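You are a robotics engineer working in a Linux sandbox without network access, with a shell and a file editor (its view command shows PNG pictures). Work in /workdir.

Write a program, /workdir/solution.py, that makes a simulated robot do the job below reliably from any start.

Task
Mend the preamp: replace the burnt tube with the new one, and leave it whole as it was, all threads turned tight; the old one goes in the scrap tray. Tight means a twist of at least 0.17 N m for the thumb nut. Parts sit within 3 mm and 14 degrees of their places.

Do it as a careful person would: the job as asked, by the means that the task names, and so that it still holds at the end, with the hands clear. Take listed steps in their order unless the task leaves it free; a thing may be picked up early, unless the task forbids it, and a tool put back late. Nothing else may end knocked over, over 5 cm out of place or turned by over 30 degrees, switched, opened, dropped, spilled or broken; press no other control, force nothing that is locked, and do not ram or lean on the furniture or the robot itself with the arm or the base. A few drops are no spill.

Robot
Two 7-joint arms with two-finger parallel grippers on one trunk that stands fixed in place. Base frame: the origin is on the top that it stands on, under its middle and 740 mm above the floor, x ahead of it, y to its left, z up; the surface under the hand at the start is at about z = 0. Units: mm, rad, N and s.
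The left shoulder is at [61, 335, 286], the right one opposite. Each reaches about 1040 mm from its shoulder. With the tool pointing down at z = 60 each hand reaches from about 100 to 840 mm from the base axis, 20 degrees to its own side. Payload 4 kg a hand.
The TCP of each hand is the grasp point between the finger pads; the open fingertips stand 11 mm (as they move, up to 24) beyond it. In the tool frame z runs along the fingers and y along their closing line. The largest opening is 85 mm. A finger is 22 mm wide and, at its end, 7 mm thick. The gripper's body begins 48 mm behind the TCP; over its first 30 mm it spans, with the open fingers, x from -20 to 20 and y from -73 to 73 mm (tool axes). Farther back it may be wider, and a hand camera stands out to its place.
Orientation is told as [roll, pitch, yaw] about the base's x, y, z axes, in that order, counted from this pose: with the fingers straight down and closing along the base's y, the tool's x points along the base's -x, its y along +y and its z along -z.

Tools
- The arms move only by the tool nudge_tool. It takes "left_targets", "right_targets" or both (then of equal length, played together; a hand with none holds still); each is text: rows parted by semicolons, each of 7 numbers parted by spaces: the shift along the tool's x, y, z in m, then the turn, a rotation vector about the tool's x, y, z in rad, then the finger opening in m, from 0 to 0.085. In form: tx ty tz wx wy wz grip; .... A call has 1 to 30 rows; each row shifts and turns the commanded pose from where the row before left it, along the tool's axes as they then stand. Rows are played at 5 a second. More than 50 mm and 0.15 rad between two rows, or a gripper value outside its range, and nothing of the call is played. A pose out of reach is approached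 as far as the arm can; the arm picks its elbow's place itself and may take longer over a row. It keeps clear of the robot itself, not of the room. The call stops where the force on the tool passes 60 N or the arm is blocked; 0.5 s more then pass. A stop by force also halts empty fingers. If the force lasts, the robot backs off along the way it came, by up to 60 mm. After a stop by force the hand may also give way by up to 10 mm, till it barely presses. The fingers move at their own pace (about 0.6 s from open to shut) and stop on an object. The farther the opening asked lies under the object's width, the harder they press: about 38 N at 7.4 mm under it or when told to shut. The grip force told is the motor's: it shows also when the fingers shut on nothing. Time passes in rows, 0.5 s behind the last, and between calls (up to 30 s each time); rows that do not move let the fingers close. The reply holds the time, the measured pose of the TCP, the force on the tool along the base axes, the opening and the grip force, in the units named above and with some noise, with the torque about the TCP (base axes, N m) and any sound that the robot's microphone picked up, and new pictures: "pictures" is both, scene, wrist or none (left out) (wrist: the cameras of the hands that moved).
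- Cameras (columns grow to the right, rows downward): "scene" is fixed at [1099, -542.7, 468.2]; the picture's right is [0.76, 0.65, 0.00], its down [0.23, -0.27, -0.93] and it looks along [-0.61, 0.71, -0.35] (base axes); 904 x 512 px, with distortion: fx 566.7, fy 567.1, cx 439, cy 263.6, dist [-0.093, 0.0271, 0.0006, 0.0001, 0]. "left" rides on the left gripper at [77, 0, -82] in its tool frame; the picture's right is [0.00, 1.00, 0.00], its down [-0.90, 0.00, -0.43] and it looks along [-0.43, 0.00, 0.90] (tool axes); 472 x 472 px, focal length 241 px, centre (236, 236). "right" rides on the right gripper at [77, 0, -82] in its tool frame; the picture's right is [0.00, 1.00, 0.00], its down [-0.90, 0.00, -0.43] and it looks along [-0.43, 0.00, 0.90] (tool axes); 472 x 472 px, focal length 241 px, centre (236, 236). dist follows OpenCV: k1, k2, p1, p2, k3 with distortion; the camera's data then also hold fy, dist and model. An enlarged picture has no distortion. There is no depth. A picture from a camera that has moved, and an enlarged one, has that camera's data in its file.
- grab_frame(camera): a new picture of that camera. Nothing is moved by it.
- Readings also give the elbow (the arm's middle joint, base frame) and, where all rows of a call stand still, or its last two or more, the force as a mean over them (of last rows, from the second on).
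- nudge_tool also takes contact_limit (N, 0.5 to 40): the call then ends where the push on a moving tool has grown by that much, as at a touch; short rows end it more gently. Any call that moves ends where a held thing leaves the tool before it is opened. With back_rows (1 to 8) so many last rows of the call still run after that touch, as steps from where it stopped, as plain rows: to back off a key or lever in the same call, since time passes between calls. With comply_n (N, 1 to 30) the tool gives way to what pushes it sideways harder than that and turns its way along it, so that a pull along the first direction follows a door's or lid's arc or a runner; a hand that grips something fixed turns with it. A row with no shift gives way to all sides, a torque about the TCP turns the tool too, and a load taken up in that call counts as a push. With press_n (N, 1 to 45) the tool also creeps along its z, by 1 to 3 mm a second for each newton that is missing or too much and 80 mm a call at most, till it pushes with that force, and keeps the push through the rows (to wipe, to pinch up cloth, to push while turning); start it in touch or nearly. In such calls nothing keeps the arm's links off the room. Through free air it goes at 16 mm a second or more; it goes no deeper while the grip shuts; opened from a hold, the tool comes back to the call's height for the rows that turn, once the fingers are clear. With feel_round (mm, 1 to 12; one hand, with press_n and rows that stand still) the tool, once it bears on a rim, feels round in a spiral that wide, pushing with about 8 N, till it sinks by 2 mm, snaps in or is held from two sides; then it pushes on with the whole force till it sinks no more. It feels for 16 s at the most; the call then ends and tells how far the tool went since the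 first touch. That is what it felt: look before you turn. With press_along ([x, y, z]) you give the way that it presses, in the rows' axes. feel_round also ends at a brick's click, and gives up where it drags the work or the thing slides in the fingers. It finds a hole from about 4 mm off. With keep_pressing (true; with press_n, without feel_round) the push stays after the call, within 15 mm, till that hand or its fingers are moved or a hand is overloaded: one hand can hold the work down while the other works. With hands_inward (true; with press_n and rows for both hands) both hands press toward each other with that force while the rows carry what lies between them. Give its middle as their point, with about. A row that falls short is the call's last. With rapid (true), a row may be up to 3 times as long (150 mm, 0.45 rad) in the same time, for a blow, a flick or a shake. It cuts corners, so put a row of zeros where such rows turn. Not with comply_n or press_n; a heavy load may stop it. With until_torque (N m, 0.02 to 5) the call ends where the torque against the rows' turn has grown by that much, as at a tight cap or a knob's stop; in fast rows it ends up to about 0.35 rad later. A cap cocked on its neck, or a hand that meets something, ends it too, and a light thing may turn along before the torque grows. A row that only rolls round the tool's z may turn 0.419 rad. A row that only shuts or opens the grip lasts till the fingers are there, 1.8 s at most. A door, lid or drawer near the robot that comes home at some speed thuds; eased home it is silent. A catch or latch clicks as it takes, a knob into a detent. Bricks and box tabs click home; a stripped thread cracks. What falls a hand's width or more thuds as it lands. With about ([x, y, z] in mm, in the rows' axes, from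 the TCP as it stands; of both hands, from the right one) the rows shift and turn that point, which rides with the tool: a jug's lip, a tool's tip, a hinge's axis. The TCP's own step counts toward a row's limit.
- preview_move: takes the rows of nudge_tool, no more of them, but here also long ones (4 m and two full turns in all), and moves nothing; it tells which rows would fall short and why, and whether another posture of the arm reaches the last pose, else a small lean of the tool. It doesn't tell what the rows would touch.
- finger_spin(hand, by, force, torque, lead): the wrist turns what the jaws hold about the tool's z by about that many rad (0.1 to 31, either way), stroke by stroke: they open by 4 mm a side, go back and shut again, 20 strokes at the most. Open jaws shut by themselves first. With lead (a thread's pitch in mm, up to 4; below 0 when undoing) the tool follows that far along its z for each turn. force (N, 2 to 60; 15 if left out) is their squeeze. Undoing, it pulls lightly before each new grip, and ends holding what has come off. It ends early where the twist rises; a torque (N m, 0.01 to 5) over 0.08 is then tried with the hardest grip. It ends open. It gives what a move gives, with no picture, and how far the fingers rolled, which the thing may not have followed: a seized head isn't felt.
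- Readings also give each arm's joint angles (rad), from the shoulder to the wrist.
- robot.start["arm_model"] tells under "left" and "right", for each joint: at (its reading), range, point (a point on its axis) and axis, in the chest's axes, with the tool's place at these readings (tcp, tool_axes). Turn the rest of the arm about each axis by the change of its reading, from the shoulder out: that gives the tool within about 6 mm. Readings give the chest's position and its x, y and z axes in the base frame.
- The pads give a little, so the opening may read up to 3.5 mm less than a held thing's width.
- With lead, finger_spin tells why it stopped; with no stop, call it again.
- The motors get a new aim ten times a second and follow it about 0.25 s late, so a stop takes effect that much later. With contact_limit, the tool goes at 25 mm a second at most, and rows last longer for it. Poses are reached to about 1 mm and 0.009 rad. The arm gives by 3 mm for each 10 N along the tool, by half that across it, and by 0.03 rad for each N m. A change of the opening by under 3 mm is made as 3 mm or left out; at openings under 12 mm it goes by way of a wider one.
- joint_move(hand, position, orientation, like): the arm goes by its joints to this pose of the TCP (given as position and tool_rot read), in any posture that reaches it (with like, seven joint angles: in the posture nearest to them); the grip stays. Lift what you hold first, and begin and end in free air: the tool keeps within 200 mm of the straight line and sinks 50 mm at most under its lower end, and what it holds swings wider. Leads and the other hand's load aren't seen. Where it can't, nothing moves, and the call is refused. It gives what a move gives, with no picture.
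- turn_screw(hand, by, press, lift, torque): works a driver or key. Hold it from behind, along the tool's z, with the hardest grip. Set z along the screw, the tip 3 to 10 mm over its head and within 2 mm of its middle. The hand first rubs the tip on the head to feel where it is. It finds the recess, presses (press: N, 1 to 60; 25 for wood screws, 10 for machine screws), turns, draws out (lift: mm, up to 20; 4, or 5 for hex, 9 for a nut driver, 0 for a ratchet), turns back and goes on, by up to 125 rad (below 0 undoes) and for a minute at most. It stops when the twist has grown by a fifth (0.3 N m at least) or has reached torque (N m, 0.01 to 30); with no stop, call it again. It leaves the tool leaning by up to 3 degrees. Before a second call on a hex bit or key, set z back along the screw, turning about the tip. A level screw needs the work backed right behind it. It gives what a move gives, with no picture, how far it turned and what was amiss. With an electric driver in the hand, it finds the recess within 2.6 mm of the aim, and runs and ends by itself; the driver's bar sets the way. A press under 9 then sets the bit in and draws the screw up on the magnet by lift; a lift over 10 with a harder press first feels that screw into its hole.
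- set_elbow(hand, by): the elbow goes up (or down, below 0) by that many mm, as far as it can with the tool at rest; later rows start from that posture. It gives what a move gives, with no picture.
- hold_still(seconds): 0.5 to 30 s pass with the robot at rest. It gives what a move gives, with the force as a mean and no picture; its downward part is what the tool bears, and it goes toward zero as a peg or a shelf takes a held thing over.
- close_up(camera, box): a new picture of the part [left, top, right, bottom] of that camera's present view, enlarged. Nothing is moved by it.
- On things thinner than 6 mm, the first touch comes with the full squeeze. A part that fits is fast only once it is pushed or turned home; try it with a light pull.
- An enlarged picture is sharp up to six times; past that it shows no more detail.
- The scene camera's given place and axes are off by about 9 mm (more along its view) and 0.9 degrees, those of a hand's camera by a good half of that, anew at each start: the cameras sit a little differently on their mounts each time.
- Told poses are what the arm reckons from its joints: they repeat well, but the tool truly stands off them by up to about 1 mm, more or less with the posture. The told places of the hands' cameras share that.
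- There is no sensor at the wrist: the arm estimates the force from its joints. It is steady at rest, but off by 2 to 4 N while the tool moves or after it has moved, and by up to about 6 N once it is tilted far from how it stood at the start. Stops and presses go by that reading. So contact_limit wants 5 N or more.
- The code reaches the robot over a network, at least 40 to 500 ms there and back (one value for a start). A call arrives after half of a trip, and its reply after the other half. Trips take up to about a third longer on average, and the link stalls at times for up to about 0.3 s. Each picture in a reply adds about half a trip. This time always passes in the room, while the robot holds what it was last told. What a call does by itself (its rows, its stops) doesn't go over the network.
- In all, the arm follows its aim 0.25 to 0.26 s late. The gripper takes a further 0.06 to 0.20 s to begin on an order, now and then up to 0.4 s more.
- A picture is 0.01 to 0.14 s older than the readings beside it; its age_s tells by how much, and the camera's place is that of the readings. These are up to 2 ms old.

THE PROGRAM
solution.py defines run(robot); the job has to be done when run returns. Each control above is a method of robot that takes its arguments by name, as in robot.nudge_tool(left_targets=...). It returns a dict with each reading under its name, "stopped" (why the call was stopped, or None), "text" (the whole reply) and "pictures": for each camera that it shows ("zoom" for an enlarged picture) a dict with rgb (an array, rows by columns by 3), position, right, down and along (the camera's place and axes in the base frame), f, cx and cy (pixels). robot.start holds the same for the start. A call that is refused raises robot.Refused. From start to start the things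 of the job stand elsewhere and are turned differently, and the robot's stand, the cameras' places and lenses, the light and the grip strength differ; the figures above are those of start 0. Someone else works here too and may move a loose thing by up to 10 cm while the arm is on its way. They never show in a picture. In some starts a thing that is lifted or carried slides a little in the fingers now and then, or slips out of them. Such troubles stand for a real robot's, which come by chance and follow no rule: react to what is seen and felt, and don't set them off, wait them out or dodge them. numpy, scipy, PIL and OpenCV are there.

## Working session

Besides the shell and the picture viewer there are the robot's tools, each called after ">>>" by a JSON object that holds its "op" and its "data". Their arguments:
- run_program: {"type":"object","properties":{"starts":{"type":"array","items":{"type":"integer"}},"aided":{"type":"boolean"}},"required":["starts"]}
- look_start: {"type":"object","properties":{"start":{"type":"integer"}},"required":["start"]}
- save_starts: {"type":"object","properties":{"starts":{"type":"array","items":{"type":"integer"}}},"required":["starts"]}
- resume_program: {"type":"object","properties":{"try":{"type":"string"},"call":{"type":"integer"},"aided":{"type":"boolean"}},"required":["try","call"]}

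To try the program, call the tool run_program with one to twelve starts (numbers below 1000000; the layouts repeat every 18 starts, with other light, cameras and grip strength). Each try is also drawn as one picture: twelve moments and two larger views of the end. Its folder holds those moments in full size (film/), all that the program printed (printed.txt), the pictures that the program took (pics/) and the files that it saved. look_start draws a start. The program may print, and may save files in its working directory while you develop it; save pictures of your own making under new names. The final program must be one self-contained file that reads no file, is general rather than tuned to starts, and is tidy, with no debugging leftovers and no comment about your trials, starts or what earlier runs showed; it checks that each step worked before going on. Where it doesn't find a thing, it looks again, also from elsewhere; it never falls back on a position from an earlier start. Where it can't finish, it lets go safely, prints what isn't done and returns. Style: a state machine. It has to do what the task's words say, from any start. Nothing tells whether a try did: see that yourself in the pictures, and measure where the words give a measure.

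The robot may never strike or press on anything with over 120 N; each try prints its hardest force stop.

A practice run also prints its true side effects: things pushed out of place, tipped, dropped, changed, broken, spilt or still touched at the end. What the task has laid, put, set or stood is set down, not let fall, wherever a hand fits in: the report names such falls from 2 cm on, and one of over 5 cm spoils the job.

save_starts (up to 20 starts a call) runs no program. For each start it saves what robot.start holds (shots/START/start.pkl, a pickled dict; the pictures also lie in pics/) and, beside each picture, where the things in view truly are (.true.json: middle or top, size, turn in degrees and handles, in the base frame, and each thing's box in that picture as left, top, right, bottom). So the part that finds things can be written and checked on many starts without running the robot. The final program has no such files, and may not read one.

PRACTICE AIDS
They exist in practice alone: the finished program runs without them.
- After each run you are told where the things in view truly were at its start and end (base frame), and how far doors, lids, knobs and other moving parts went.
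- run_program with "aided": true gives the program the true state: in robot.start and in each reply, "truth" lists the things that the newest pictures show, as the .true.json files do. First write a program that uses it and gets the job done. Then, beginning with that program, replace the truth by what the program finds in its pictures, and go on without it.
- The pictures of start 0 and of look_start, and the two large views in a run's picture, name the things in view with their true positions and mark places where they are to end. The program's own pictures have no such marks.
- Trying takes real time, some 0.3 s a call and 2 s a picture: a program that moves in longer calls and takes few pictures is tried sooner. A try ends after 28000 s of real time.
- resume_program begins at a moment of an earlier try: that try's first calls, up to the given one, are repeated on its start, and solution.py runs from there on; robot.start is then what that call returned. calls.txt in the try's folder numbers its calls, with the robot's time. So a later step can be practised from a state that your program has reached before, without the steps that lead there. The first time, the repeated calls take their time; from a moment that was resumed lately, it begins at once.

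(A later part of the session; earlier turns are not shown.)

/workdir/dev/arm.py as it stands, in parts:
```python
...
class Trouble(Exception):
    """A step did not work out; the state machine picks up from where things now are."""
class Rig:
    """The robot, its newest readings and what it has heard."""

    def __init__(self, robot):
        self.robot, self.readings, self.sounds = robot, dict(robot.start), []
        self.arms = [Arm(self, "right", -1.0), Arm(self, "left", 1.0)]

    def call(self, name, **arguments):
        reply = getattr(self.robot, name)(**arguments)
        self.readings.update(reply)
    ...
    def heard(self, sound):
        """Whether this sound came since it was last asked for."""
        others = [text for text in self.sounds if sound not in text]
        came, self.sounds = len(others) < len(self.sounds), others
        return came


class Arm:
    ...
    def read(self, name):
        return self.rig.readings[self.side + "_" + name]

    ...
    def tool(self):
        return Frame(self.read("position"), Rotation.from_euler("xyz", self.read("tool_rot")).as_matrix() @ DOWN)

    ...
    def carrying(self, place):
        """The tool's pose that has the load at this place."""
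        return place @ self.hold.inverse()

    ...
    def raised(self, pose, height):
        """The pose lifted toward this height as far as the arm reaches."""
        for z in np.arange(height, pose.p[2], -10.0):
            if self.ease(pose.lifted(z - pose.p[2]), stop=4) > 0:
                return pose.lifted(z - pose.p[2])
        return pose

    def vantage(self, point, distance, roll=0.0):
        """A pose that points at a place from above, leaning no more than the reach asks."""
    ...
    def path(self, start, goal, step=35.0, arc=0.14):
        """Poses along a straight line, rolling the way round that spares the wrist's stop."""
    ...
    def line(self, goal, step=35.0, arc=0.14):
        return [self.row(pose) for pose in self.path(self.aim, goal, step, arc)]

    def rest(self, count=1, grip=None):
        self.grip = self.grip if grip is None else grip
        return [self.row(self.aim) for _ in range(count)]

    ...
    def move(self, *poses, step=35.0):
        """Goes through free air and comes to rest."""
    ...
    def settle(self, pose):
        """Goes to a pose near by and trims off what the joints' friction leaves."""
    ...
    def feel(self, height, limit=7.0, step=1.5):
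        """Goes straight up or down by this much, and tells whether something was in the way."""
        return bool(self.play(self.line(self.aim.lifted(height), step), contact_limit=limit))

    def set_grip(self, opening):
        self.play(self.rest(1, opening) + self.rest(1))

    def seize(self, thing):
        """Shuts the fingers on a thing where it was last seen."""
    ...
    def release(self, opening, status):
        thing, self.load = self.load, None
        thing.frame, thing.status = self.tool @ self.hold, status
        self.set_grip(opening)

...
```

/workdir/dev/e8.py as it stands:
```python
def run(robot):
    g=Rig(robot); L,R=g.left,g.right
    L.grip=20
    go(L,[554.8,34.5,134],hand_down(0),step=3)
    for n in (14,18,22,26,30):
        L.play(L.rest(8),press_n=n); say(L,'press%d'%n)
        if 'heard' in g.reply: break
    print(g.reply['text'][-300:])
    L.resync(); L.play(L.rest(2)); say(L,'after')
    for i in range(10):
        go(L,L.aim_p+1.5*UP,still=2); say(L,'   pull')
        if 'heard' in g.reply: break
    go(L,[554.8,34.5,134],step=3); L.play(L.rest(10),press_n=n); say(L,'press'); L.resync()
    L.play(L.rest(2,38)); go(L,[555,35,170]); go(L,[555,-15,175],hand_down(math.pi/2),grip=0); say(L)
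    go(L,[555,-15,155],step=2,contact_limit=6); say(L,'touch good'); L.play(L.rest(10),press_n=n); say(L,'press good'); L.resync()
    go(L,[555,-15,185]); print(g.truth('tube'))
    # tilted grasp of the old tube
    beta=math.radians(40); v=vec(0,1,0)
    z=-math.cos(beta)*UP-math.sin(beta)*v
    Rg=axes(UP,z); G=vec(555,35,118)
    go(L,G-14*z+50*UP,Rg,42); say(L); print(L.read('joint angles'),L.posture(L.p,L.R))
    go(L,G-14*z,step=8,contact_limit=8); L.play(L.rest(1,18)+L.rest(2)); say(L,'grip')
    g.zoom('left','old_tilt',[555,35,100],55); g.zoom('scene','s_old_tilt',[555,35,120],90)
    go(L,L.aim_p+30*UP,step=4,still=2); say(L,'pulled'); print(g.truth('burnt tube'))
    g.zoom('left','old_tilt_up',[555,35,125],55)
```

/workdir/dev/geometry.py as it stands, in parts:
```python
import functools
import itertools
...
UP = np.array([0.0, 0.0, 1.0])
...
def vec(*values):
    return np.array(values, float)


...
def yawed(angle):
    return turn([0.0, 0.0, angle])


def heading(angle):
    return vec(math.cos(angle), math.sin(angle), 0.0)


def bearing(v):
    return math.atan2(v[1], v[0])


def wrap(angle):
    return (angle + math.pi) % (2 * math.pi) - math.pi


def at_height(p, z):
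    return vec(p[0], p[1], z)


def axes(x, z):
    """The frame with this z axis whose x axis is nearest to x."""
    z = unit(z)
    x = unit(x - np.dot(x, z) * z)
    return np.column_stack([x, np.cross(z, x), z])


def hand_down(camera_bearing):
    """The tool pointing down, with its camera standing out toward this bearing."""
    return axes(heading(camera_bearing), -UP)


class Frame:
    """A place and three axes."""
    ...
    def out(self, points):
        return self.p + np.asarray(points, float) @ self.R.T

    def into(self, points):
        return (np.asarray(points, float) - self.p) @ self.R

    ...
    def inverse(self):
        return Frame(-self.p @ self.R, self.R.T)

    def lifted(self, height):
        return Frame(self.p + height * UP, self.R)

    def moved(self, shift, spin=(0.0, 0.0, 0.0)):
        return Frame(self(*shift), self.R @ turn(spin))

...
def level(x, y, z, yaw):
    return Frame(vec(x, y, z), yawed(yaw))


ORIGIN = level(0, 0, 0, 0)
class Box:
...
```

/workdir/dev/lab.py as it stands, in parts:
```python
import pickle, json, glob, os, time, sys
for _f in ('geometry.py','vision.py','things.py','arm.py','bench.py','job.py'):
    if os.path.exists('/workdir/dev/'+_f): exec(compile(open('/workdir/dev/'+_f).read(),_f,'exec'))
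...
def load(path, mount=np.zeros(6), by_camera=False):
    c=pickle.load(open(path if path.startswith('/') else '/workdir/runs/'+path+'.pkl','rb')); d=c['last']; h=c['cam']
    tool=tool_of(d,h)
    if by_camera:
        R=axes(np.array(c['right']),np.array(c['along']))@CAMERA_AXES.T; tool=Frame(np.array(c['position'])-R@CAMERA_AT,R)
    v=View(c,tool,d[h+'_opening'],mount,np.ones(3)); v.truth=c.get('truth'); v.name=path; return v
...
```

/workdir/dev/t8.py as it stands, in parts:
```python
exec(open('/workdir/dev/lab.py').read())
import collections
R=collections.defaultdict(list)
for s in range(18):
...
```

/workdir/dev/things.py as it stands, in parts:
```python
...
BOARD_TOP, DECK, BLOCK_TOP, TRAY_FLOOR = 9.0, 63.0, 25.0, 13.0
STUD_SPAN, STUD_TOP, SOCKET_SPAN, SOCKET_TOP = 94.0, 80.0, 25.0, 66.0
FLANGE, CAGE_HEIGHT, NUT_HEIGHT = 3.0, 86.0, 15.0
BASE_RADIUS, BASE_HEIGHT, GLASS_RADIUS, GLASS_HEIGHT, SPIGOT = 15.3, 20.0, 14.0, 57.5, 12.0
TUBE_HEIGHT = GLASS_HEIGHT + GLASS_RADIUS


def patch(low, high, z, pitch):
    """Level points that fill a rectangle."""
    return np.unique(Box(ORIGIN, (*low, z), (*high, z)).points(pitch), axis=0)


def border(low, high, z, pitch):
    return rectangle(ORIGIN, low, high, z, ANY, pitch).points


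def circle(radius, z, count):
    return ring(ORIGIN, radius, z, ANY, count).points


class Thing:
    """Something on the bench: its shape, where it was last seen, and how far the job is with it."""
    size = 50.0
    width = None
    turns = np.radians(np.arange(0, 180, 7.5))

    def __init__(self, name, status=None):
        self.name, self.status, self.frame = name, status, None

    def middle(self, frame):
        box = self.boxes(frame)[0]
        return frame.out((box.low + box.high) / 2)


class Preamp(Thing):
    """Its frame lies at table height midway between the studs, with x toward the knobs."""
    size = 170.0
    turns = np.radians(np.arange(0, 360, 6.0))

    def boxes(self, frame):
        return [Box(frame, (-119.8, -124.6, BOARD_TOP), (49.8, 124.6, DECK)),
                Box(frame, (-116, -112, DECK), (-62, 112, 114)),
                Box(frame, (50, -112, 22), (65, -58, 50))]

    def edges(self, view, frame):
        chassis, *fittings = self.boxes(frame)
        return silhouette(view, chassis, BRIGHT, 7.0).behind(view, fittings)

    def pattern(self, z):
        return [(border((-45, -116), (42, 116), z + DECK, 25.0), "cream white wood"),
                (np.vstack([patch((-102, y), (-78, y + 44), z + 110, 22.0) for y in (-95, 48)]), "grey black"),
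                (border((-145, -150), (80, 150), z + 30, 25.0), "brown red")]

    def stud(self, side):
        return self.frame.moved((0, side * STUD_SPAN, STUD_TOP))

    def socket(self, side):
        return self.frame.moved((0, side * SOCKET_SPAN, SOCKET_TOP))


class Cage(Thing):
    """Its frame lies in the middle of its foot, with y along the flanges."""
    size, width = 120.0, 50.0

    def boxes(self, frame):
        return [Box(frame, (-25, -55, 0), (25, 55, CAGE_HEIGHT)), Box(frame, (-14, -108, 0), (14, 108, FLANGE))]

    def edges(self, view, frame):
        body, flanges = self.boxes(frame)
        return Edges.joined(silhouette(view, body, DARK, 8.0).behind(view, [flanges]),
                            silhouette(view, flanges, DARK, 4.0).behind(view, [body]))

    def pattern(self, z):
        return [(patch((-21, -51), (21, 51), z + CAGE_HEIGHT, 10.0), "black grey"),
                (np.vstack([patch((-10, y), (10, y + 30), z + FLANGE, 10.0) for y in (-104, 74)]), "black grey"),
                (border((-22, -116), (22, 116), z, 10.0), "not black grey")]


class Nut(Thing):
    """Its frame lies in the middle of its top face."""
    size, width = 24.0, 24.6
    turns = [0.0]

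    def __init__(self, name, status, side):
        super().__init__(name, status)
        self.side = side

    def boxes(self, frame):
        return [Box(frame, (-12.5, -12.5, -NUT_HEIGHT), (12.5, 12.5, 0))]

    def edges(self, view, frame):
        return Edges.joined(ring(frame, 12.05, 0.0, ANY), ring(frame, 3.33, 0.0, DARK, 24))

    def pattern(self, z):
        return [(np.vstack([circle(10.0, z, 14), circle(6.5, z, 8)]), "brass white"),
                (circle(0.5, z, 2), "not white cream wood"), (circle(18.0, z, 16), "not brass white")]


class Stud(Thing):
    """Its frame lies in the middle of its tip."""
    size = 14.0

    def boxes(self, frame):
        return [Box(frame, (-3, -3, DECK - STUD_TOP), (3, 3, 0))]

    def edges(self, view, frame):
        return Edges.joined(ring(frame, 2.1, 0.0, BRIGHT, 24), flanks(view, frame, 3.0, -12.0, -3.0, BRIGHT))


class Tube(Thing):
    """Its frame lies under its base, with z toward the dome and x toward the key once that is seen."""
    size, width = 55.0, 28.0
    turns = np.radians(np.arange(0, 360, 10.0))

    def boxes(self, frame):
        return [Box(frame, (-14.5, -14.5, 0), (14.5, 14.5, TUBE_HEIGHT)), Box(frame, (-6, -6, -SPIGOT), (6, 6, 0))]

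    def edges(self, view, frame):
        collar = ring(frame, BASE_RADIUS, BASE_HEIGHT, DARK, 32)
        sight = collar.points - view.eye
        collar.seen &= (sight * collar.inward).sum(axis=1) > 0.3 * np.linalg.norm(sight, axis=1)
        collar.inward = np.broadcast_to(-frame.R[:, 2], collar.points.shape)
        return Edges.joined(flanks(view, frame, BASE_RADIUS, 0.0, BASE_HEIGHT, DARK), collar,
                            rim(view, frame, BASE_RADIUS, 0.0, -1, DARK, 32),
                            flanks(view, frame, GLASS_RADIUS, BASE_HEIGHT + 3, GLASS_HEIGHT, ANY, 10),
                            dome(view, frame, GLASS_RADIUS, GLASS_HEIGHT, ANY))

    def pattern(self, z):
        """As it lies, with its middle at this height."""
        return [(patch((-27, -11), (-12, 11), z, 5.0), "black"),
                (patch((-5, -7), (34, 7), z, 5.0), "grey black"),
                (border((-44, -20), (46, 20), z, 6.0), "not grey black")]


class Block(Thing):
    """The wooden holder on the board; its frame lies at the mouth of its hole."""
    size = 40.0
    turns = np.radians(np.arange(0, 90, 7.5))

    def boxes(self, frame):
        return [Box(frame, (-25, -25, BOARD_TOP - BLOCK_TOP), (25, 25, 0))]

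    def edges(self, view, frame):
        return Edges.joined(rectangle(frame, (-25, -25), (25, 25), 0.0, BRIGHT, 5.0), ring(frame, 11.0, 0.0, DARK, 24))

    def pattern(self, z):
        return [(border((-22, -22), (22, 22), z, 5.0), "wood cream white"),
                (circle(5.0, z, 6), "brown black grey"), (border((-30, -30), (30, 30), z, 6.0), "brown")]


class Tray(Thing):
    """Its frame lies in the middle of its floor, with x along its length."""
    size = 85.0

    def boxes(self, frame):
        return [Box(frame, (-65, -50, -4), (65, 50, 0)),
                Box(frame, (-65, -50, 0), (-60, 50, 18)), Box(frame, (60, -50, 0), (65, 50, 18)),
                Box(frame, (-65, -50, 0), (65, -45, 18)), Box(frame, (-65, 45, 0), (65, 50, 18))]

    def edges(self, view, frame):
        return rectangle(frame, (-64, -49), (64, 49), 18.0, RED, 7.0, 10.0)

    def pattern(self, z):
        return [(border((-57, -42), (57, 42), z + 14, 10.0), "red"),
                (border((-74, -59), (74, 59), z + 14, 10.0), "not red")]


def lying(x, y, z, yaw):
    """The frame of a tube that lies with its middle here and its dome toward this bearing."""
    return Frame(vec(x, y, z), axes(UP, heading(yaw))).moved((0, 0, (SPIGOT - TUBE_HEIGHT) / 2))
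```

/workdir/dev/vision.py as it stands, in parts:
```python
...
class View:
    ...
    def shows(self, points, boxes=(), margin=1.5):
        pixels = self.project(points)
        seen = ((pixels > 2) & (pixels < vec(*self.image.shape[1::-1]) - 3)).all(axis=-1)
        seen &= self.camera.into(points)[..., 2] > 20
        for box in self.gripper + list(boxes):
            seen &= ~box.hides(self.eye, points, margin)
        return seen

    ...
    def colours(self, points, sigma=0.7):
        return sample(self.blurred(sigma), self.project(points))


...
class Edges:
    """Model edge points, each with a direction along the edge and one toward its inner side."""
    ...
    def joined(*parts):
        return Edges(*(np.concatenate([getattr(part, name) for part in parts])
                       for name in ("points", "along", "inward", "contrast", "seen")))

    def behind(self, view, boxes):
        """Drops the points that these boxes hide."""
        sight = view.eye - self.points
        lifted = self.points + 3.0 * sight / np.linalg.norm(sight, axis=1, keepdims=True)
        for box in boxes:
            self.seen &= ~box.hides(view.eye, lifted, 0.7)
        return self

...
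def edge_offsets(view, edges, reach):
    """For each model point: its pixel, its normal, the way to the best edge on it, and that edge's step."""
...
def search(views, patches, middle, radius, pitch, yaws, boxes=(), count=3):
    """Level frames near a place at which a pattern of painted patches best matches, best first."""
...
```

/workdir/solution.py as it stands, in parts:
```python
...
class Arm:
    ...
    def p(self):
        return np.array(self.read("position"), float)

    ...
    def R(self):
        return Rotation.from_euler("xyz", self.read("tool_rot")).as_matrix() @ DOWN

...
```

```bash
cd /workdir/dev; cat > bench.py <<'E'


# ---------------------------------------------------------------- looking, planning and carrying

class Bench:
    """What is known of the things on the bench, and the means to find and move them."""

    def __init__(self, robot):
        self.rig = Rig(robot)
        self.arms = self.rig.arms
        self.preamp, self.block, self.tray = Preamp("preamp"), Block("tube holder"), Tray("scrap tray")
        self.cage = Cage("cage", "fitted")
        self.nuts = [Nut("right thumb nut", "tight", -1), Nut("left thumb nut", "tight", 1)]
        self.new, self.good = Tube("new tube", "loose"), Tube("good tube", "plugged")
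        self.old = BurntTube("burnt tube", "plugged")
        self.things = [self.preamp, self.block, self.tray, self.cage, self.new, self.good, self.old] + self.nuts
        self.station = None

    # Obstacles

    def boxes(self, *ignored):
        return [box for thing in self.things if thing.frame and thing.status != "lost" and thing not in ignored
                for box in thing.boxes(thing.frame)]

    def furniture(self, sunk=0.0):
        """The table, the work board and the leaflet that leans behind it."""
        table = Box(ORIGIN, (-2000, -2000, -100), (2000, 2000, -sunk))
        if self.station is None:
            return [table, Box(ORIGIN, (-2000, -2000, 0), (2000, 2000, 270))]
        return [table, Box(self.station, (-165, -260, -50), (175, 280, BOARD_TOP - sunk)),
                Box(self.station.moved((-205, 10, 0), (0, -0.5, 0)), (-60, -215, -30), (0, 215, 305))]

    def obstacles(self, *ignored):
        return self.furniture(2.5) + self.boxes(*ignored)

    def floor(self, point):
        """The height of what a small thing would lie on at this place."""
        boxes = self.furniture()[:2] + [thing.boxes(thing.frame)[0] for thing in (self.preamp, self.tray) if thing.frame]
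        tops = [box.frame(0, 0, box.high[2])[2] for box in boxes]
        return max(top for box, top in zip(boxes, tops) if box.distance(at_height(point, top - 1)) < 0)

    # Moving about

    def margin(self, arm, pose, opening, boxes, extra=None, lift=40.0):
        """How comfortable a working pose is; below zero it cannot be taken."""
        ease = arm.ease(pose, pose.lifted(lift))
        if ease < 0:
            return ease - 50
        room = arm.room(pose, opening, boxes, extra)
        return 4 * min(room, 4.5) + (0.3 * min(ease, 50) if room > 0 else 0)

    def travel(self, arm, goal, grip=None):
        """Takes a hand up, across and down to a pose, as low as is safe, with the other hand at home."""
        for other in self.arms:
            if other is not arm and np.linalg.norm(other.aim.p - other.home.p) > 10:
                self.fly(other, other.home)
        self.fly(arm, goal, grip)

    def fly(self, arm, goal, grip=None):
        grip = arm.grip if grip is None else grip
        opening = arm.opening if arm.load else grip
        extra = arm.load.points(arm.hold) if arm.load else None
        boxes, routes = self.obstacles(), []
        for height in np.arange(min(arm.aim.p[2], goal.p[2]), 440, 12.0):
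            up, over = arm.raised(arm.aim, height), arm.raised(goal, height)
            poses = [up] + arm.path(up, over, 20.0)
            room = min(arm.room(pose, opening, boxes, extra) for pose in poses)
            routes.append((min(room, arm.ease(*poses, stop=4) + 15), -height, up, over))
            if routes[-1][0] > 6:
                break
        margin, _, up, over = max(routes, key=lambda route: route[:2])
        if margin < 0:
            raise Trouble(f"there is no free way for the {arm.side} hand")
        if grip != arm.grip:
            arm.move(up)
            arm.grip = grip
        arm.move(up, over, goal)

    def nearest_arm(self, point):
        """The arm at work if it reaches a place well, else the one that reaches it better."""
        def merit(arm):
            above = Frame(point + 130 * UP, hand_down(bearing(point - arm.shoulder)))
            return arm.ease(above) + 60 * (np.linalg.norm(arm.aim.p - arm.home.p) > 10)
        return max(self.arms, key=merit)

    def hover(self, arm, point, distance, roll=0.0, aside=0.0):
        """Brings the open hand's camera over a place."""
        boxes = self.obstacles()
        for extra in np.arange(0, 300, 15.0):
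            pose = arm.vantage(point, distance + extra, roll).moved((aside, 0, 0))
            if arm.room(pose, 85, boxes) > 10:
                break
        self.travel(arm, pose, 85.0)

    # Looking

    def locate(self, thing, views, guess, spread, reaches, about=None):
        """Fits a thing's outline near a guess; spread allows shifts and turns along the axes of about."""
        about = about or guess
        local, spread, others = about.inverse() @ guess, np.array(spread, float), self.boxes(thing)
        free = np.eye(6)[spread > 0]

        def place(values):
            return about.moved(*(values @ free).reshape(2, 3)) @ local

        values, share = fit(views, lambda values, view: thing.edges(view, place(values)).behind(view, others),
                            np.zeros(len(free)), spread[spread > 0], reaches)
        return place(values), share

    def candidates(self, thing, view, near, radius, count=3):
        """Places near a point where a picture shows something like the thing at rest, best first."""
        found, boxes = [], self.boxes(thing) + self.furniture()[2:]
        for floor in thing.floors:
            pitch = max(thing.grain * min(radius / 100, 1.0), thing.grain / 3)
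            for frame, score in search([view], thing.pattern(floor), near, radius, pitch, thing.turns, boxes, count):
                if score > thing.least_score and (len(thing.floors) == 1 or abs(self.floor(frame.p) - floor) < 20):
                    found.append((score, thing.resting(frame, self.floor(frame.p))))
        return [frame for _, frame in sorted(found, key=lambda entry: -entry[0])]

    def recognise(self, thing, view, near, radius=25.0):
        """Fixes a thing's place if this close picture shows it near a point."""
        for guess in self.candidates(thing, view, near, radius, 1):
            frame, share = self.locate(thing, [view], guess, thing.spread, thing.reaches)
            if share > thing.least_share:
                thing.frame = frame
                return True
        return False

    def find(self, thing, near):
        """Looks for a thing round a place and then all over the bench; gives the arm's close picture."""
        thing.frame = None
        spots = [(0, -200), (0, 200), (90, 0), (0, -420), (0, 420), (-130, -120), (-130, 120)]
        spots = sorted((self.station(u, v, 20) for u, v in spots), key=lambda spot: np.linalg.norm(spot - near))
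        for index, spot in enumerate([near] + spots):
            arm = self.nearest_arm(spot)
            self.hover(arm, at_height(spot, 20), thing.survey_height, roll=0.5 * (index % 3 - 1) * (index > 0))
            for guess in self.candidates(thing, arm.look(), spot, 240)[:2]:
                middle = thing.middle(guess)
                arm = self.nearest_arm(middle)
                self.hover(arm, middle, 1.8 * thing.size)
                view = arm.look(middle, thing.size + 15)
                if self.recognise(thing, view, middle):
                    return arm, view
        raise Trouble(f"the {thing.name} is nowhere to be seen")

    def see_preamp(self, view, reaches=(8, 5, 3, 1.5, 1, 0.7)):
        """Follows the preamp, which creeps under the work, with all that is mounted on it."""
        before = self.preamp.frame
        frame, share = self.locate(self.preamp, [view], before, (3, 3, 0, 0, 0, 0.02), reaches)
        if share < 0.45:
            self.preamp.status = "lost"
            raise Trouble("the preamp is not where it was")
        self.shift_preamp(frame)

    def shift_preamp(self, frame):
        shift = frame @ self.preamp.frame.inverse()
        for thing in self.things[3:]:
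            if thing.frame and self.floor(thing.frame.p) == DECK:
                thing.frame = shift @ thing.frame
        self.preamp.frame = frame

    def see_load(self, arm, view):
        """Measures how the held thing sits in the fingers, as it may have slid."""
        thing = arm.load
        frame, share = self.locate(thing, [view], view.tool @ arm.hold, thing.play, thing.reaches, view.tool)
        if share > thing.least_share:
            arm.hold = view.tool.inverse() @ frame
        return share > thing.least_share

    def see_nut_on_stud(self, arm, nut, height, doubt):
        """Measures a nut together with the chassis and the cage under it; gives its top's height."""
        start = self.preamp.frame.moved((0, nut.side * STUD_SPAN, 0))
        view = arm.look(start(0, nut.side * 8, 72), 52)

        def places(values):
            stud = start.moved((*values[:2], 0), (0, 0, values[2]))
            preamp = stud.moved((0, -nut.side * STUD_SPAN, 0))
            return preamp, preamp.moved((*values[3:5], DECK)), stud.lifted(values[5])

        def outline(values, view):
            preamp, cage, top = places(values)
            return Edges.joined(self.preamp.edges(view, preamp).behind(view, self.cage.boxes(cage) + nut.boxes(top)),
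                                self.cage.edges(view, cage).behind(view, nut.boxes(top)), nut.edges(view, top))

        values, _ = fit([view], outline, [0, 0, 0, 0, 0, height], [3, 3, 0.015, 0.5, 0.5, doubt],
                        (6, 4, 2.5, 1.5, 1, 0.6, 0.4))
        preamp, cage, top = places(values)
        if self.locate(nut, [view], top, (0.2, 0.2, 0, 0, 0, 0), (0.5,))[1] < nut.least_share:
            raise Trouble(f"the {nut.name} is not seen on its stud")
        self.shift_preamp(preamp)
        self.cage.frame, nut.frame = cage, top
        return values[5]

    # Carrying

    def descend(self, arm, pose, slack=3.0):
        """Lowers the open hand round a thing, feeling its way."""
        arm.settle(pose.lifted(arm.aim.p[2] - pose.p[2]))
        arm.feel(pose.p[2] - arm.aim.p[2], limit=9.0, step=4.0)
        if arm.tool.p[2] > pose.p[2] + slack:
            arm.move(pose.lifted(45))
            raise Trouble("something is in the way of the fingers")

    def lower(self, arm, place, slack=3.0):
        """Sets the load down at a place until it bears; tells whether it got all the way."""
        pose = arm.carrying(place)
        arm.settle(pose.lifted(arm.aim.p[2] - pose.p[2]))
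        arm.feel(pose.p[2] - 5 - arm.aim.p[2])
        return arm.tool.p[2] < pose.p[2] + slack

    def rise(self, arm, height):
        arm.move(arm.raised(arm.aim, arm.aim.p[2] + height), step=12.0)

    def plan_tube(self, tube, slants, sources, targets):
        """The best arm, side grasp, first frame and last frame to take a tube from one place to another."""
        boxes, plans = self.obstacles(tube), []
        for arm, slant, camera, along in itertools.product(self.arms, slants, (1, -1), (40, 46, 34, 52)):
            grasp = tube.side_grasp(slant, camera, along)
            ends = []
            for frames in (sources, targets):
                margins = [self.margin(arm, frame @ grasp, TUBE_GAP, boxes) for frame in frames]
                ends.append((max(margins), frames[int(np.argmax(margins))]))
                if ends[-1][0] < 0:
                    break
            margins = [margin for margin, _ in ends]
            merit = min(margins) + 0.1 * sum(margins) - 0.1 * abs(along - 41) - 0.5 * slants.index(slant)
            plans.append((merit - 100 * (min(margins) < 0), arm, grasp, ends[0][1], ends[-1][1]))
        merit, *plan = max(plans, key=lambda entry: entry[0])
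        return plan if merit > -50 else None
E
cat > job.py <<'E'


# ---------------------------------------------------------------- the job

SWING, NUT_GAP, NUT_GRIP, TUBE_GAP, CAGE_GAP = 0.6, 32.0, 12.0, 37.0, 68.0
SEATED = DECK + FLANGE + NUT_HEIGHT
STROKE_RISE = 2 * SWING / (2 * math.pi)


class Job(Bench):
    """The state machine: each state is one checked step, and next_state reads what is still to do."""

    def next_state(self):
        if self.station is None:
            return self.survey,
        if self.preamp.status == "lost":
            return self.refind_preamp,
        inside = self.old.status != "scrapped" or self.new.status != "plugged" or self.good.status != "plugged"
        for arm in self.arms:
            if arm.load in self.nuts:
                return (self.park_nut if inside or self.cage.status != "fitted" else self.start_nut), arm
            if arm.load is self.cage:
                return (self.park_cage if inside else self.fit_cage), arm
            if arm.load is self.old:
                return self.scrap_old_tube, arm
            if arm.load is self.new:
                return (self.plug_new_tube if self.keyed else self.stand_new_tube), arm
        if self.new.status in ("loose", "lost"):
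            return self.fetch_new_tube,
        if inside:
            for nut in self.nuts:
                if nut.status in ("tight", "threaded"):
                    return self.unscrew_nut, nut
                if nut.status == "lost":
                    return self.take_nut, nut
            if self.cage.status != "parked":
                return self.take_cage,
            if self.old.status != "scrapped":
                return self.take_old_tube,
            if self.new.status == "standing":
                return self.take_new_tube,
            return self.press_tube, self.new if self.new.status != "plugged" else self.good
        if self.cage.status != "fitted":
            return self.take_cage,
        for nut in self.nuts:
            if nut.status != "tight":
                return (self.screw_nut if nut.status == "threaded" else self.take_nut), nut
        return (self.withdraw,) if not self.finished else None

    def run(self):
        self.finished, self.keyed, setbacks = False, False, collections.Counter()
        while True:
            step = self.next_state()
            if step is None:
                return
            state, *arguments = step
            try:
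                state(*arguments)
            except Trouble as trouble:
                print(f"{state.__name__}: {trouble}")
                setbacks[state.__name__] += 1
                if setbacks[state.__name__] > 4:
                    return

    # Getting to know the bench

    def survey(self):
        views = [arm.view(arm.lens) for arm in self.arms]
        frame, score = search(views, self.preamp.pattern(0), vec(500, 0, 0), 350, 10, self.preamp.turns)[0]
        self.mount_on(frame)
        self.station = frame
        views = [view for arm in self.arms[::-1] for view in self.calibrate(arm)]
        self.station = self.preamp.frame
        for thing, side in ((self.block, -1), (self.tray, 1)):
            near = self.station(0, 205 * side, 20)
            if not any(self.recognise(thing, view, near, 110) for view in views[::-1]):
                self.find(thing, near)

    def mount_on(self, frame):
        """Places the preamp with its cage and nuts."""
        self.preamp.frame, self.cage.frame = frame, frame.lifted(DECK)
        for nut in self.nuts:
            nut.frame = frame.moved((0, nut.side * STUD_SPAN, SEATED))

    def calibrate(self, arm):
        """Finds how a hand's camera sits on its mount, from three looks at the preamp."""
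        start, views = self.preamp.frame, []
        for roll, distance in ((1.1, 220), (0, 150), (-1.1, 150)):
            self.hover(arm, start(-20, 60 * arm.sign, 70), distance, roll * arm.sign)
            views.append(arm.look())

        def outline(values, view):
            view.place(values[:6])
            self.mount_on(start.moved((*values[6:8], 0), (0, 0, values[8])))
            return Edges.joined(*(thing.edges(view, thing.frame).behind(view, self.boxes(thing))
                                  for thing in [self.preamp, self.cage] + self.nuts))

        values, share = fit(views, outline, np.zeros(9), [5, 4, 8, 0.007, 0.007, 0.007, 10, 10, 0.06],
                            (18, 14, 10, 7, 4, 2.5, 1.5, 1, 1))
        for view in views:
            outline(values, view)
        if share < 0.5:
            self.station = None
            raise Trouble("the preamp's outline does not fit")
        arm.mount, around = values[:6], self.preamp.frame.out(border((-150, -155), (95, 155), BOARD_TOP, 15.0))
        board = np.vstack([view.colours(around)[view.shows(around, self.boxes())] for view in views])
        gain = BOARD_COLOUR / np.median(board, axis=0)
        arm.gain[:] = gain / np.prod(gain) ** (1 / 3)
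        return views

    def refind_preamp(self):
        raise Trouble("not yet")

    # The new tube goes upright into the holder

    def fetch_new_tube(self):
        tube = self.new
        near = tube.middle(tube.frame) if tube.frame else self.block.frame.p
        tube.status, self.keyed = "loose", False
        arm, view = self.find(tube, near)
        plan = self.plan_tube(tube, [1.3, 1.05, 1.57], [tube.frame], self.round_about(self.block.frame))
        if plan is None:
            raise Trouble("no grasp leads from the new tube to the holder")
        arm, grasp, _, self.target = plan
        self.take_lying_tube(arm, tube, grasp, view)

    @staticmethod
    def round_about(frame):
        return [frame.moved((0, 0, 0), (0, 0, angle)) for angle in np.radians(np.arange(0, 360, 20))]

    def take_lying_tube(self, arm, tube, grasp, first):
        self.travel(arm, (tube.frame @ grasp).lifted(40), TUBE_GAP)
        view = arm.look(tube.middle(tube.frame), 60)
        before = tube.middle(tube.frame)
        frame, share = self.locate(tube, [view], tube.frame, (1.5, 3, 3, 0.1, 0.03, 0), tube.reaches)
        if share < tube.least_share or np.linalg.norm(tube.middle(frame) - before) > 6:
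            raise Trouble(f"the {tube.name} is no longer where it was seen")
        both, share = self.locate(tube, [first, view], frame, tube.spread, (2, 1.2, 0.8))
        tube.frame = both if share > tube.least_share else frame
        tube.frame = Frame(tube.frame.p, axes(UP, tube.frame.R[:, 2]))
        self.descend(arm, tube.frame @ grasp)
        arm.seize(tube)
        self.rise(arm, 25)

    def stand_new_tube(self, arm):
        tube = self.new
        self.travel(arm, arm.carrying(self.target).lifted(24))
        self.see_load(arm, arm.look(tube.middle(arm.tool @ arm.hold), 60))
        arm.move(arm.carrying(self.target).lifted(18))
        if not self.lower(arm, self.target, 5.0):
            self.rise(arm, 20)
            raise Trouble("the new tube's spigot did not go into the holder")
        arm.release(TUBE_GAP + 5, "standing")
        self.rise(arm, 70)

    # Thumb nuts

    def nut_pose(self, nut, height, roll=0.0):
        """The tool over a stud with its camera away from the cage, to grip a nut whose top is this high."""
        stud = self.preamp.stud(nut.side)
        return Frame(at_height(stud.p, height + NUT_GRIP), hand_down(stud.yaw + nut.side * math.pi / 2 + roll))

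    def nut_arm(self, nut):
        poses = [self.nut_pose(nut, height, roll) for height in (SEATED, SEATED + 45) for roll in (-SWING, 0, SWING)]
        return max(self.arms, key=lambda arm: arm.ease(*poses))

    def reach_nut(self, nut, height, doubt):
        """Brings the open fingers round a nut on its stud; gives the arm and the nut's height."""
        arm = self.nut_arm(nut)
        self.travel(arm, self.nut_pose(nut, height + 22), NUT_GAP + 4)
        self.see_preamp(arm.look(), (8, 5, 3, 1.5))
        height = self.see_nut_on_stud(arm, nut, height, doubt)
        arm.grip = NUT_GAP
        self.descend(arm, self.nut_pose(nut, height))
        return arm, height

    def strokes(self, arm, nut, height, way, count):
        """Turns a nut off (way 1) or on (-1) by short strokes that keep clear of the cage; ends gripping it."""
        for first in range(0, count, 3):
            rows = []
            for _ in range(min(3, count - first)):
                rows += arm.rest(1, NUT_GAP) + arm.line(self.nut_pose(nut, height, -way * SWING), arc=0.41)
                rows += arm.rest(1) + arm.rest(1, 0.0)
                height = max(height + way * STROKE_RISE, SEATED)
                rows += arm.line(self.nut_pose(nut, height, way * SWING), arc=0.41) + arm.rest(1)
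            if arm.play(rows) or abs(arm.opening - nut.width) > 2:
                arm.set_grip(NUT_GAP)
                self.rise(arm, 25)
                raise Trouble(f"the {nut.name} could not be turned")
        return height

    def check_nut(self, arm, nut, height):
        """Lets go of a nut on its stud and measures its height."""
        arm.set_grip(NUT_GAP)
        arm.play(arm.line(self.nut_pose(nut, height), arc=0.41) + arm.rest(2))
        return self.see_nut_on_stud(arm, nut, height, 1.5)

    def unscrew_nut(self, nut):
        arm, height = self.reach_nut(nut, nut.frame.p[2], 0.3 if nut.status == "tight" else 1.5)
        nut.status = "threaded"
        for _ in range(14):
            count = int(np.clip(math.ceil((SEATED + 6.1 - height) / STROKE_RISE), 2, 12))
            height = self.check_nut(arm, nut, self.strokes(arm, nut, height, 1, count))
            if height > SEATED + 5.5:
                arm.settle(self.nut_pose(nut, height))
                arm.seize(nut)
                low = arm.tool.p[2]
                arm.play(arm.line(arm.aim.lifted(3.5)) + arm.rest(2))
                if arm.tool.p[2] - low > 2.2 and not arm.feel(12.0, limit=9.0, step=3.0):
                    return
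                arm.move(self.nut_pose(nut, height))
                arm.release(NUT_GAP, "threaded")
        raise Trouble(f"the {nut.name} does not come off")

    def nut_grasps(self, top):
        return [Frame(top + NUT_GRIP * UP, hand_down(self.preamp.frame.yaw + angle))
                for angle in np.radians(np.arange(0, 360, 30))]

    def park_nut(self, arm):
        nut = arm.load
        boxes = self.obstacles()
        spots = [(35, 110), (-38, 105), (35, 85), (90, 160), (-100, 160)]
        options = []
        for rank, (u, v) in enumerate(spots):
            spot = self.preamp.frame(u, v * nut.side, 0)
            for pose in self.nut_grasps(at_height(spot, self.floor(spot) + NUT_HEIGHT)):
                away = abs(wrap(pose.yaw - arm.aim.yaw))
                margin = self.margin(arm, pose.lifted(1), NUT_GAP, boxes, nut.points(arm.hold) - vec(0, 0, 6))
                options.append((min(margin, 15) - 2 * rank - away, pose))
        pose = max(options, key=lambda option: option[0])[1]
        self.travel(arm, pose.lifted(18))
        if not self.lower(arm, pose @ arm.hold, 6.0):
            self.rise(arm, 20)
            raise Trouble(f"the {nut.name}'s place is not free")
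        arm.release(NUT_GAP, "parked")
        self.rise(arm, 30)

    def take_nut(self, nut):
        arm, near = self.nut_arm(nut), nut.frame.p
        for attempt in range(2):
            if attempt or nut.status == "lost":
                nut.status = "parked"
                self.find(nut, near)
            boxes, stud = self.obstacles(nut), self.nut_pose(nut, SEATED)
            pose = max(self.nut_grasps(nut.frame.p), key=lambda pose: min(
                self.margin(arm, pose.lifted(1), NUT_GAP, boxes), 15) - abs(wrap(pose.yaw - stud.yaw)))
            self.travel(arm, pose.lifted(25), NUT_GAP + 8)
            if self.recognise(nut, arm.look(nut.frame.p, 30), nut.frame.p, 10):
                break
        else:
            raise Trouble(f"the {nut.name} is no longer where it was seen")
        arm.grip = NUT_GAP
        self.descend(arm, Frame(nut.frame.p + NUT_GRIP * UP, pose.R))
        nut.frame = level(*nut.frame.p, pose.yaw)
        arm.seize(nut)
        self.rise(arm, 10)

    def start_nut(self, arm):
        nut, stud = arm.load, Stud("stud")
        self.travel(arm, self.nut_pose(nut, STUD_TOP + NUT_HEIGHT + 30))
        self.see_preamp(arm.look(), (8, 5, 3, 1.5))
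        guess = self.preamp.stud(nut.side)
        view = arm.look(guess.p + 18 * UP, 42)
        self.see_load(arm, view)
        tip, share = self.locate(stud, [view], guess, (1.5, 1.5, 0, 0, 0, 0), (2, 1.2, 0.7, 0.4))
        if share > 0.5:
            self.shift_preamp(Frame(self.preamp.frame.p + tip.p - guess.p, self.preamp.frame.R))
        place = level(*self.preamp.stud(nut.side).p[:2], SEATED + 6, (arm.aim @ arm.hold).yaw)
        for shift in [vec(0, 0, 0)] + [1.4 * heading(place.yaw + k * math.pi / 3) for k in (0, 3, 1, 4, 2, 5)]:
            trial = Frame(place.p + shift, place.R)
            arm.move(arm.carrying(trial).lifted(11), step=10.0)
            if self.lower(arm, trial, 2.5):
                arm.release(NUT_GAP, "threaded")
                return
            self.rise(arm, 4)
        self.rise(arm, 20)
        raise Trouble(f"the {nut.name} did not go onto its stud")

    def screw_nut(self, nut):
        arm, height = self.reach_nut(nut, nut.frame.p[2], 1.5)
        for _ in range(8):
            count = int(np.clip(math.ceil((height - SEATED) / STROKE_RISE) + 2, 3, 12))
            before, height = height, self.check_nut(arm, nut, self.strokes(arm, nut, height, -1, count))
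            if height < SEATED + 0.7 and before < SEATED + 0.7:
                nut.status = "tight"
                self.rise(arm, 30)
                return
        raise Trouble(f"the {nut.name} does not go down")

    # The cage

    def cage_grasp(self, end):
        return Frame((0, 0, CAGE_HEIGHT - 1), hand_down(end * math.pi / 2))

    def cage_spots(self):
        return [self.station.moved((u, v, BOARD_TOP)) for v in (0, -50, 50, -100, 100) for u in (112, 130)]

    def plan_cage(self, arms, grasps):
        """The best arm, grasp and parking place for carrying the cage between the preamp and the board."""
        cage, boxes, plans = self.cage, self.obstacles(self.cage), []
        seat = self.preamp.frame.lifted(DECK)
        for arm, grasp in itertools.product(arms, grasps):
            spots = self.cage_spots() if cage.status in ("fitted", "held") else [cage.frame]
            for rank, spot in enumerate(spots):
                points = cage.points(grasp.inverse()) - vec(0, 0, 10)
                margin = min(self.margin(arm, spot @ grasp, CAGE_GAP, boxes, points, 140),
                             20 + 0.3 * arm.ease(seat @ grasp, (seat @ grasp).lifted(90)))
                plans.append((margin - 0.3 * rank, arm, grasp, spot))
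        return max(plans, key=lambda plan: plan[0])[1:]

    def take_cage(self):
        cage = self.cage
        if cage.status == "lost":
            cage.status = "parked"
            self.find(cage, cage.frame.p)
        if abs(wrap(cage.frame.yaw - self.preamp.frame.yaw)) > math.pi / 2:
            cage.frame = cage.frame.moved((0, 0, 0), (0, 0, math.pi))
        arm, grasp, _ = self.plan_cage(self.arms, [self.cage_grasp(1), self.cage_grasp(-1)])
        self.travel(arm, (cage.frame @ grasp).lifted(45), CAGE_GAP)
        view = arm.look()
        frame, share = self.locate(cage, [view], cage.frame, cage.spread, cage.reaches)
        if share < cage.least_share:
            cage.status = "lost"
            raise Trouble("the cage is no longer where it was seen")
        cage.frame, fitted = frame, cage.status == "fitted"
        self.descend(arm, frame @ grasp)
        arm.seize(cage)
        if fitted:
            for tube, side in ((self.old, 1), (self.good, -1)):
                tube.frame = tube.frame or self.preamp.socket(side)
            if arm.feel(24.0, limit=15.0, step=3.0):
                arm.move(frame @ grasp, step=5.0)
                arm.release(CAGE_GAP, "fitted")
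                self.rise(arm, 40)
                raise Trouble("the cage is caught")
        self.rise(arm, 66 if fitted else 20)

    def park_cage(self, arm):
        _, _, spot = self.plan_cage([arm], [arm.hold.inverse()])
        self.travel(arm, arm.carrying(spot).lifted(15))
        if not self.lower(arm, spot, 5.0):
            self.rise(arm, 30)
            raise Trouble("the cage's place is not free")
        arm.release(CAGE_GAP, "parked")
        self.rise(arm, 40)

    def fit_cage(self, arm):
        self.travel(arm, arm.carrying(self.preamp.frame.lifted(152)))
        for height in (100, STUD_TOP + 5):
            view = arm.look()
            self.see_load(arm, view)
            self.cage.frame = view.tool @ arm.hold
            try:
                self.see_preamp(view)
            finally:
                self.cage.frame = None
            arm.move(arm.carrying(self.preamp.frame.lifted(arm.aim.p[2] - CAGE_HEIGHT)))
            arm.move(arm.carrying(self.preamp.frame.lifted(height)), step=8.0)
        seat = self.preamp.frame.lifted(DECK)
        for u, v, yaw in ((0, 0, 0), (0, 1.5, 0), (0, -1.5, 0), (1.5, 0, 0), (-1.5, 0, 0), (0, 0, 0.016), (0, 0, -0.016)):
            trial = seat.moved((u, v, 0), (0, 0, yaw))
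            arm.move(arm.carrying(trial).lifted(21), step=8.0)
            if self.lower(arm, trial):
                arm.release(CAGE_GAP, "fitted")
                self.rise(arm, 40)
                return
            self.rise(arm, 4)
        self.rise(arm, 70)
        raise Trouble("the cage did not go onto its studs")

    # The tubes

    def tell_tubes_apart(self):
        """The burnt tube is the one whose mirrored dome has turned white."""
        middle = self.preamp.frame(0, 0, 120)
        arm = self.nearest_arm(middle)
        self.hover(arm, middle, 110)
        view = arm.look()
        self.see_preamp(view)
        cap = np.vstack([circle(radius, GLASS_HEIGHT + math.sqrt(GLASS_RADIUS ** 2 - radius ** 2), 12) for radius in (3, 6, 9)])
        pale = {side: np.median(view.colours(self.preamp.socket(side).out(cap)).min(axis=1)) for side in (-1, 1)}
        self.burnt_side = max(pale, key=pale.get)
        self.old.frame, self.good.frame = (self.preamp.socket(side * self.burnt_side) for side in (1, -1))

    def tray_beds(self):
        tray = self.tray.frame
        return [lying(*tray(0, 0, BASE_RADIUS), tray.yaw + angle) for angle in (0, math.pi)]

    def take_old_tube(self):
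        tube = self.old
        if tube.status == "plugged":
            self.tell_tubes_apart()
        self.find(self.tray, self.tray.frame.p)
        if tube.status == "plugged":
            plan = self.plan_tube(tube, [0.87, 1.05, 0.7], self.round_about(tube.frame), self.tray_beds())
            if plan is None:
                raise Trouble("no grasp leads from the burnt tube to the tray")
            arm, grasp, source, _ = plan
            self.travel(arm, (source @ grasp).lifted(45), TUBE_GAP)
            tube.frame = source
            frame, share = self.locate(tube, [arm.look(tube.middle(source), 65)], source, (2, 2, 1, 0, 0, 0), tube.reaches)
            if share < 0.3:
                raise Trouble("the burnt tube is not where it was seen")
            tube.frame = frame
            self.descend(arm, frame @ grasp)
            arm.seize(tube)
            arm.move(arm.aim.lifted(22), step=3.0)
            self.rig.heard("pop")
        else:
            near, tube.status = tube.middle(tube.frame), "loose"
            _, view = self.find(tube, near)
            plan = self.plan_tube(tube, [1.57, 1.3, 1.85], [tube.frame], self.tray_beds())
            if plan is None:
                raise Trouble("no grasp leads from the burnt tube to the tray")
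            self.take_lying_tube(plan[0], tube, plan[1], view)

    def scrap_old_tube(self, arm):
        tube, boxes = self.old, self.obstacles()
        beds = self.tray_beds()
        bed = max(beds, key=lambda bed: self.margin(arm, arm.carrying(bed), TUBE_GAP, boxes))
        self.travel(arm, arm.carrying(bed).lifted(32))
        self.see_load(arm, arm.look(tube.middle(arm.tool @ arm.hold), 60))
        arm.move(arm.carrying(bed).lifted(10), step=10.0)
        if not self.lower(arm, bed, 8.0):
            self.rise(arm, 30)
            raise Trouble("the burnt tube did not get down into the tray")
        arm.release(TUBE_GAP, "scrapped")
        self.rise(arm, 50)

    def take_new_tube(self):
        tube = self.new
        arm, views = self.nearest_arm(tube.frame.p), []
        for roll in (0, 2.0, -2.0, 1.0, -1.0):
            self.hover(arm, tube.middle(tube.frame), 85, roll, 30)
            views.append(arm.look(tube.middle(tube.frame), 50))
            frame, share = self.locate(tube, views, Frame(at_height(tube.frame.p, BLOCK_TOP), yawed(0)),
                                       (4, 4, 0.5, 0.03, 0.03, 0), tube.reaches)
            if share < tube.least_share:
                tube.status = "lost"
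                raise Trouble("the new tube does not stand in the holder")
            keyed = tube.keyed(views[-1], frame)
            tube.frame = keyed or frame
            if keyed:
                break
        else:
            raise Trouble("the new tube's key stripe is not seen")
        socket, boxes = self.preamp.socket(self.burnt_side), self.obstacles(tube)
        grasps = [Frame((0, 0, TUBE_HEIGHT - 5), hand_down(angle)) for angle in (0.5, -0.5, 0, 0.9, -0.9)]
        arm, grasp = max(itertools.product(self.arms, grasps), key=lambda plan: min(
            self.margin(plan[0], tube.frame @ plan[1], TUBE_GAP, boxes, lift=100),
            self.margin(plan[0], socket @ plan[1], TUBE_GAP, boxes, lift=100)))
        self.travel(arm, (tube.frame @ grasp).lifted(40), TUBE_GAP + 6)
        view = arm.look(tube.middle(tube.frame), 50)
        tube.frame, share = self.locate(tube, [view], tube.frame, (2, 2, 0.5, 0.01, 0.01, 0), tube.reaches)
        if share < tube.least_share:
            tube.status = "lost"
            raise Trouble("the new tube is no longer in the holder")
        self.descend(arm, tube.frame @ grasp)
        arm.seize(tube)
        self.keyed = True
        self.rise(arm, 22)

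    def plug_new_tube(self, arm):
        tube = self.new
        self.travel(arm, arm.carrying(self.preamp.socket(self.burnt_side)).lifted(26))
        self.see_preamp(arm.look())
        view = arm.look(tube.middle(arm.tool @ arm.hold), 50)
        self.see_load(arm, view)
        keyed = tube.keyed(view, view.tool @ arm.hold)
        if keyed:
            arm.hold = view.tool.inverse() @ keyed
        socket = self.preamp.socket(self.burnt_side)
        arm.move(arm.carrying(socket).lifted(16), step=8.0)
        if not self.lower(arm, socket, 3.5):
            self.rise(arm, 20)
            raise Trouble("the new tube did not go into the socket")
        self.rig.heard("snap")
        arm.feel(-24.0, limit=27.0)
        home = self.rig.heard("snap")
        arm.release(TUBE_GAP - 2, "plugged" if home else "unseated")
        tube.frame = socket
        self.rise(arm, 45)

    def press_tube(self, tube):
        raise Trouble("not yet")

    def withdraw(self):
        for arm in self.arms:
            self.fly(arm, arm.home)
        self.finished = True


def run(robot):
    Job(robot).run()
E
python3 - <<'E'
t=open('things.py').read()
a=t.index('class Thing:'); b=t.index('class Preamp')
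t=t[:a]+'''class Thing:
    """Something on the bench: its shape, where it was last seen, and how far the job is with it."""
    size, width, height = 50.0, None, 0.0
    floors, grain, turns = [BOARD_TOP], 4.0, np.radians(np.arange(0, 180, 7.5))
    survey_height, least_score, least_share = 240.0, 0.3, 0.5
    spread, play, reaches = (4, 4, 0, 0, 0, 0.1), None, (6, 4, 2.5, 1.5, 1, 0.7)

    def __init__(self, name, status=None):
        self.name, self.status, self.frame = name, status, None

    def middle(self, frame):
        box = self.boxes(frame)[0]
        return frame.out((box.low + box.high) / 2)

    def points(self, frame):
        return np.vstack([box.points(25.0) for box in self.boxes(frame)])

    def resting(self, spot, floor):
        """Its frame when it rests at a level frame that the search has found."""
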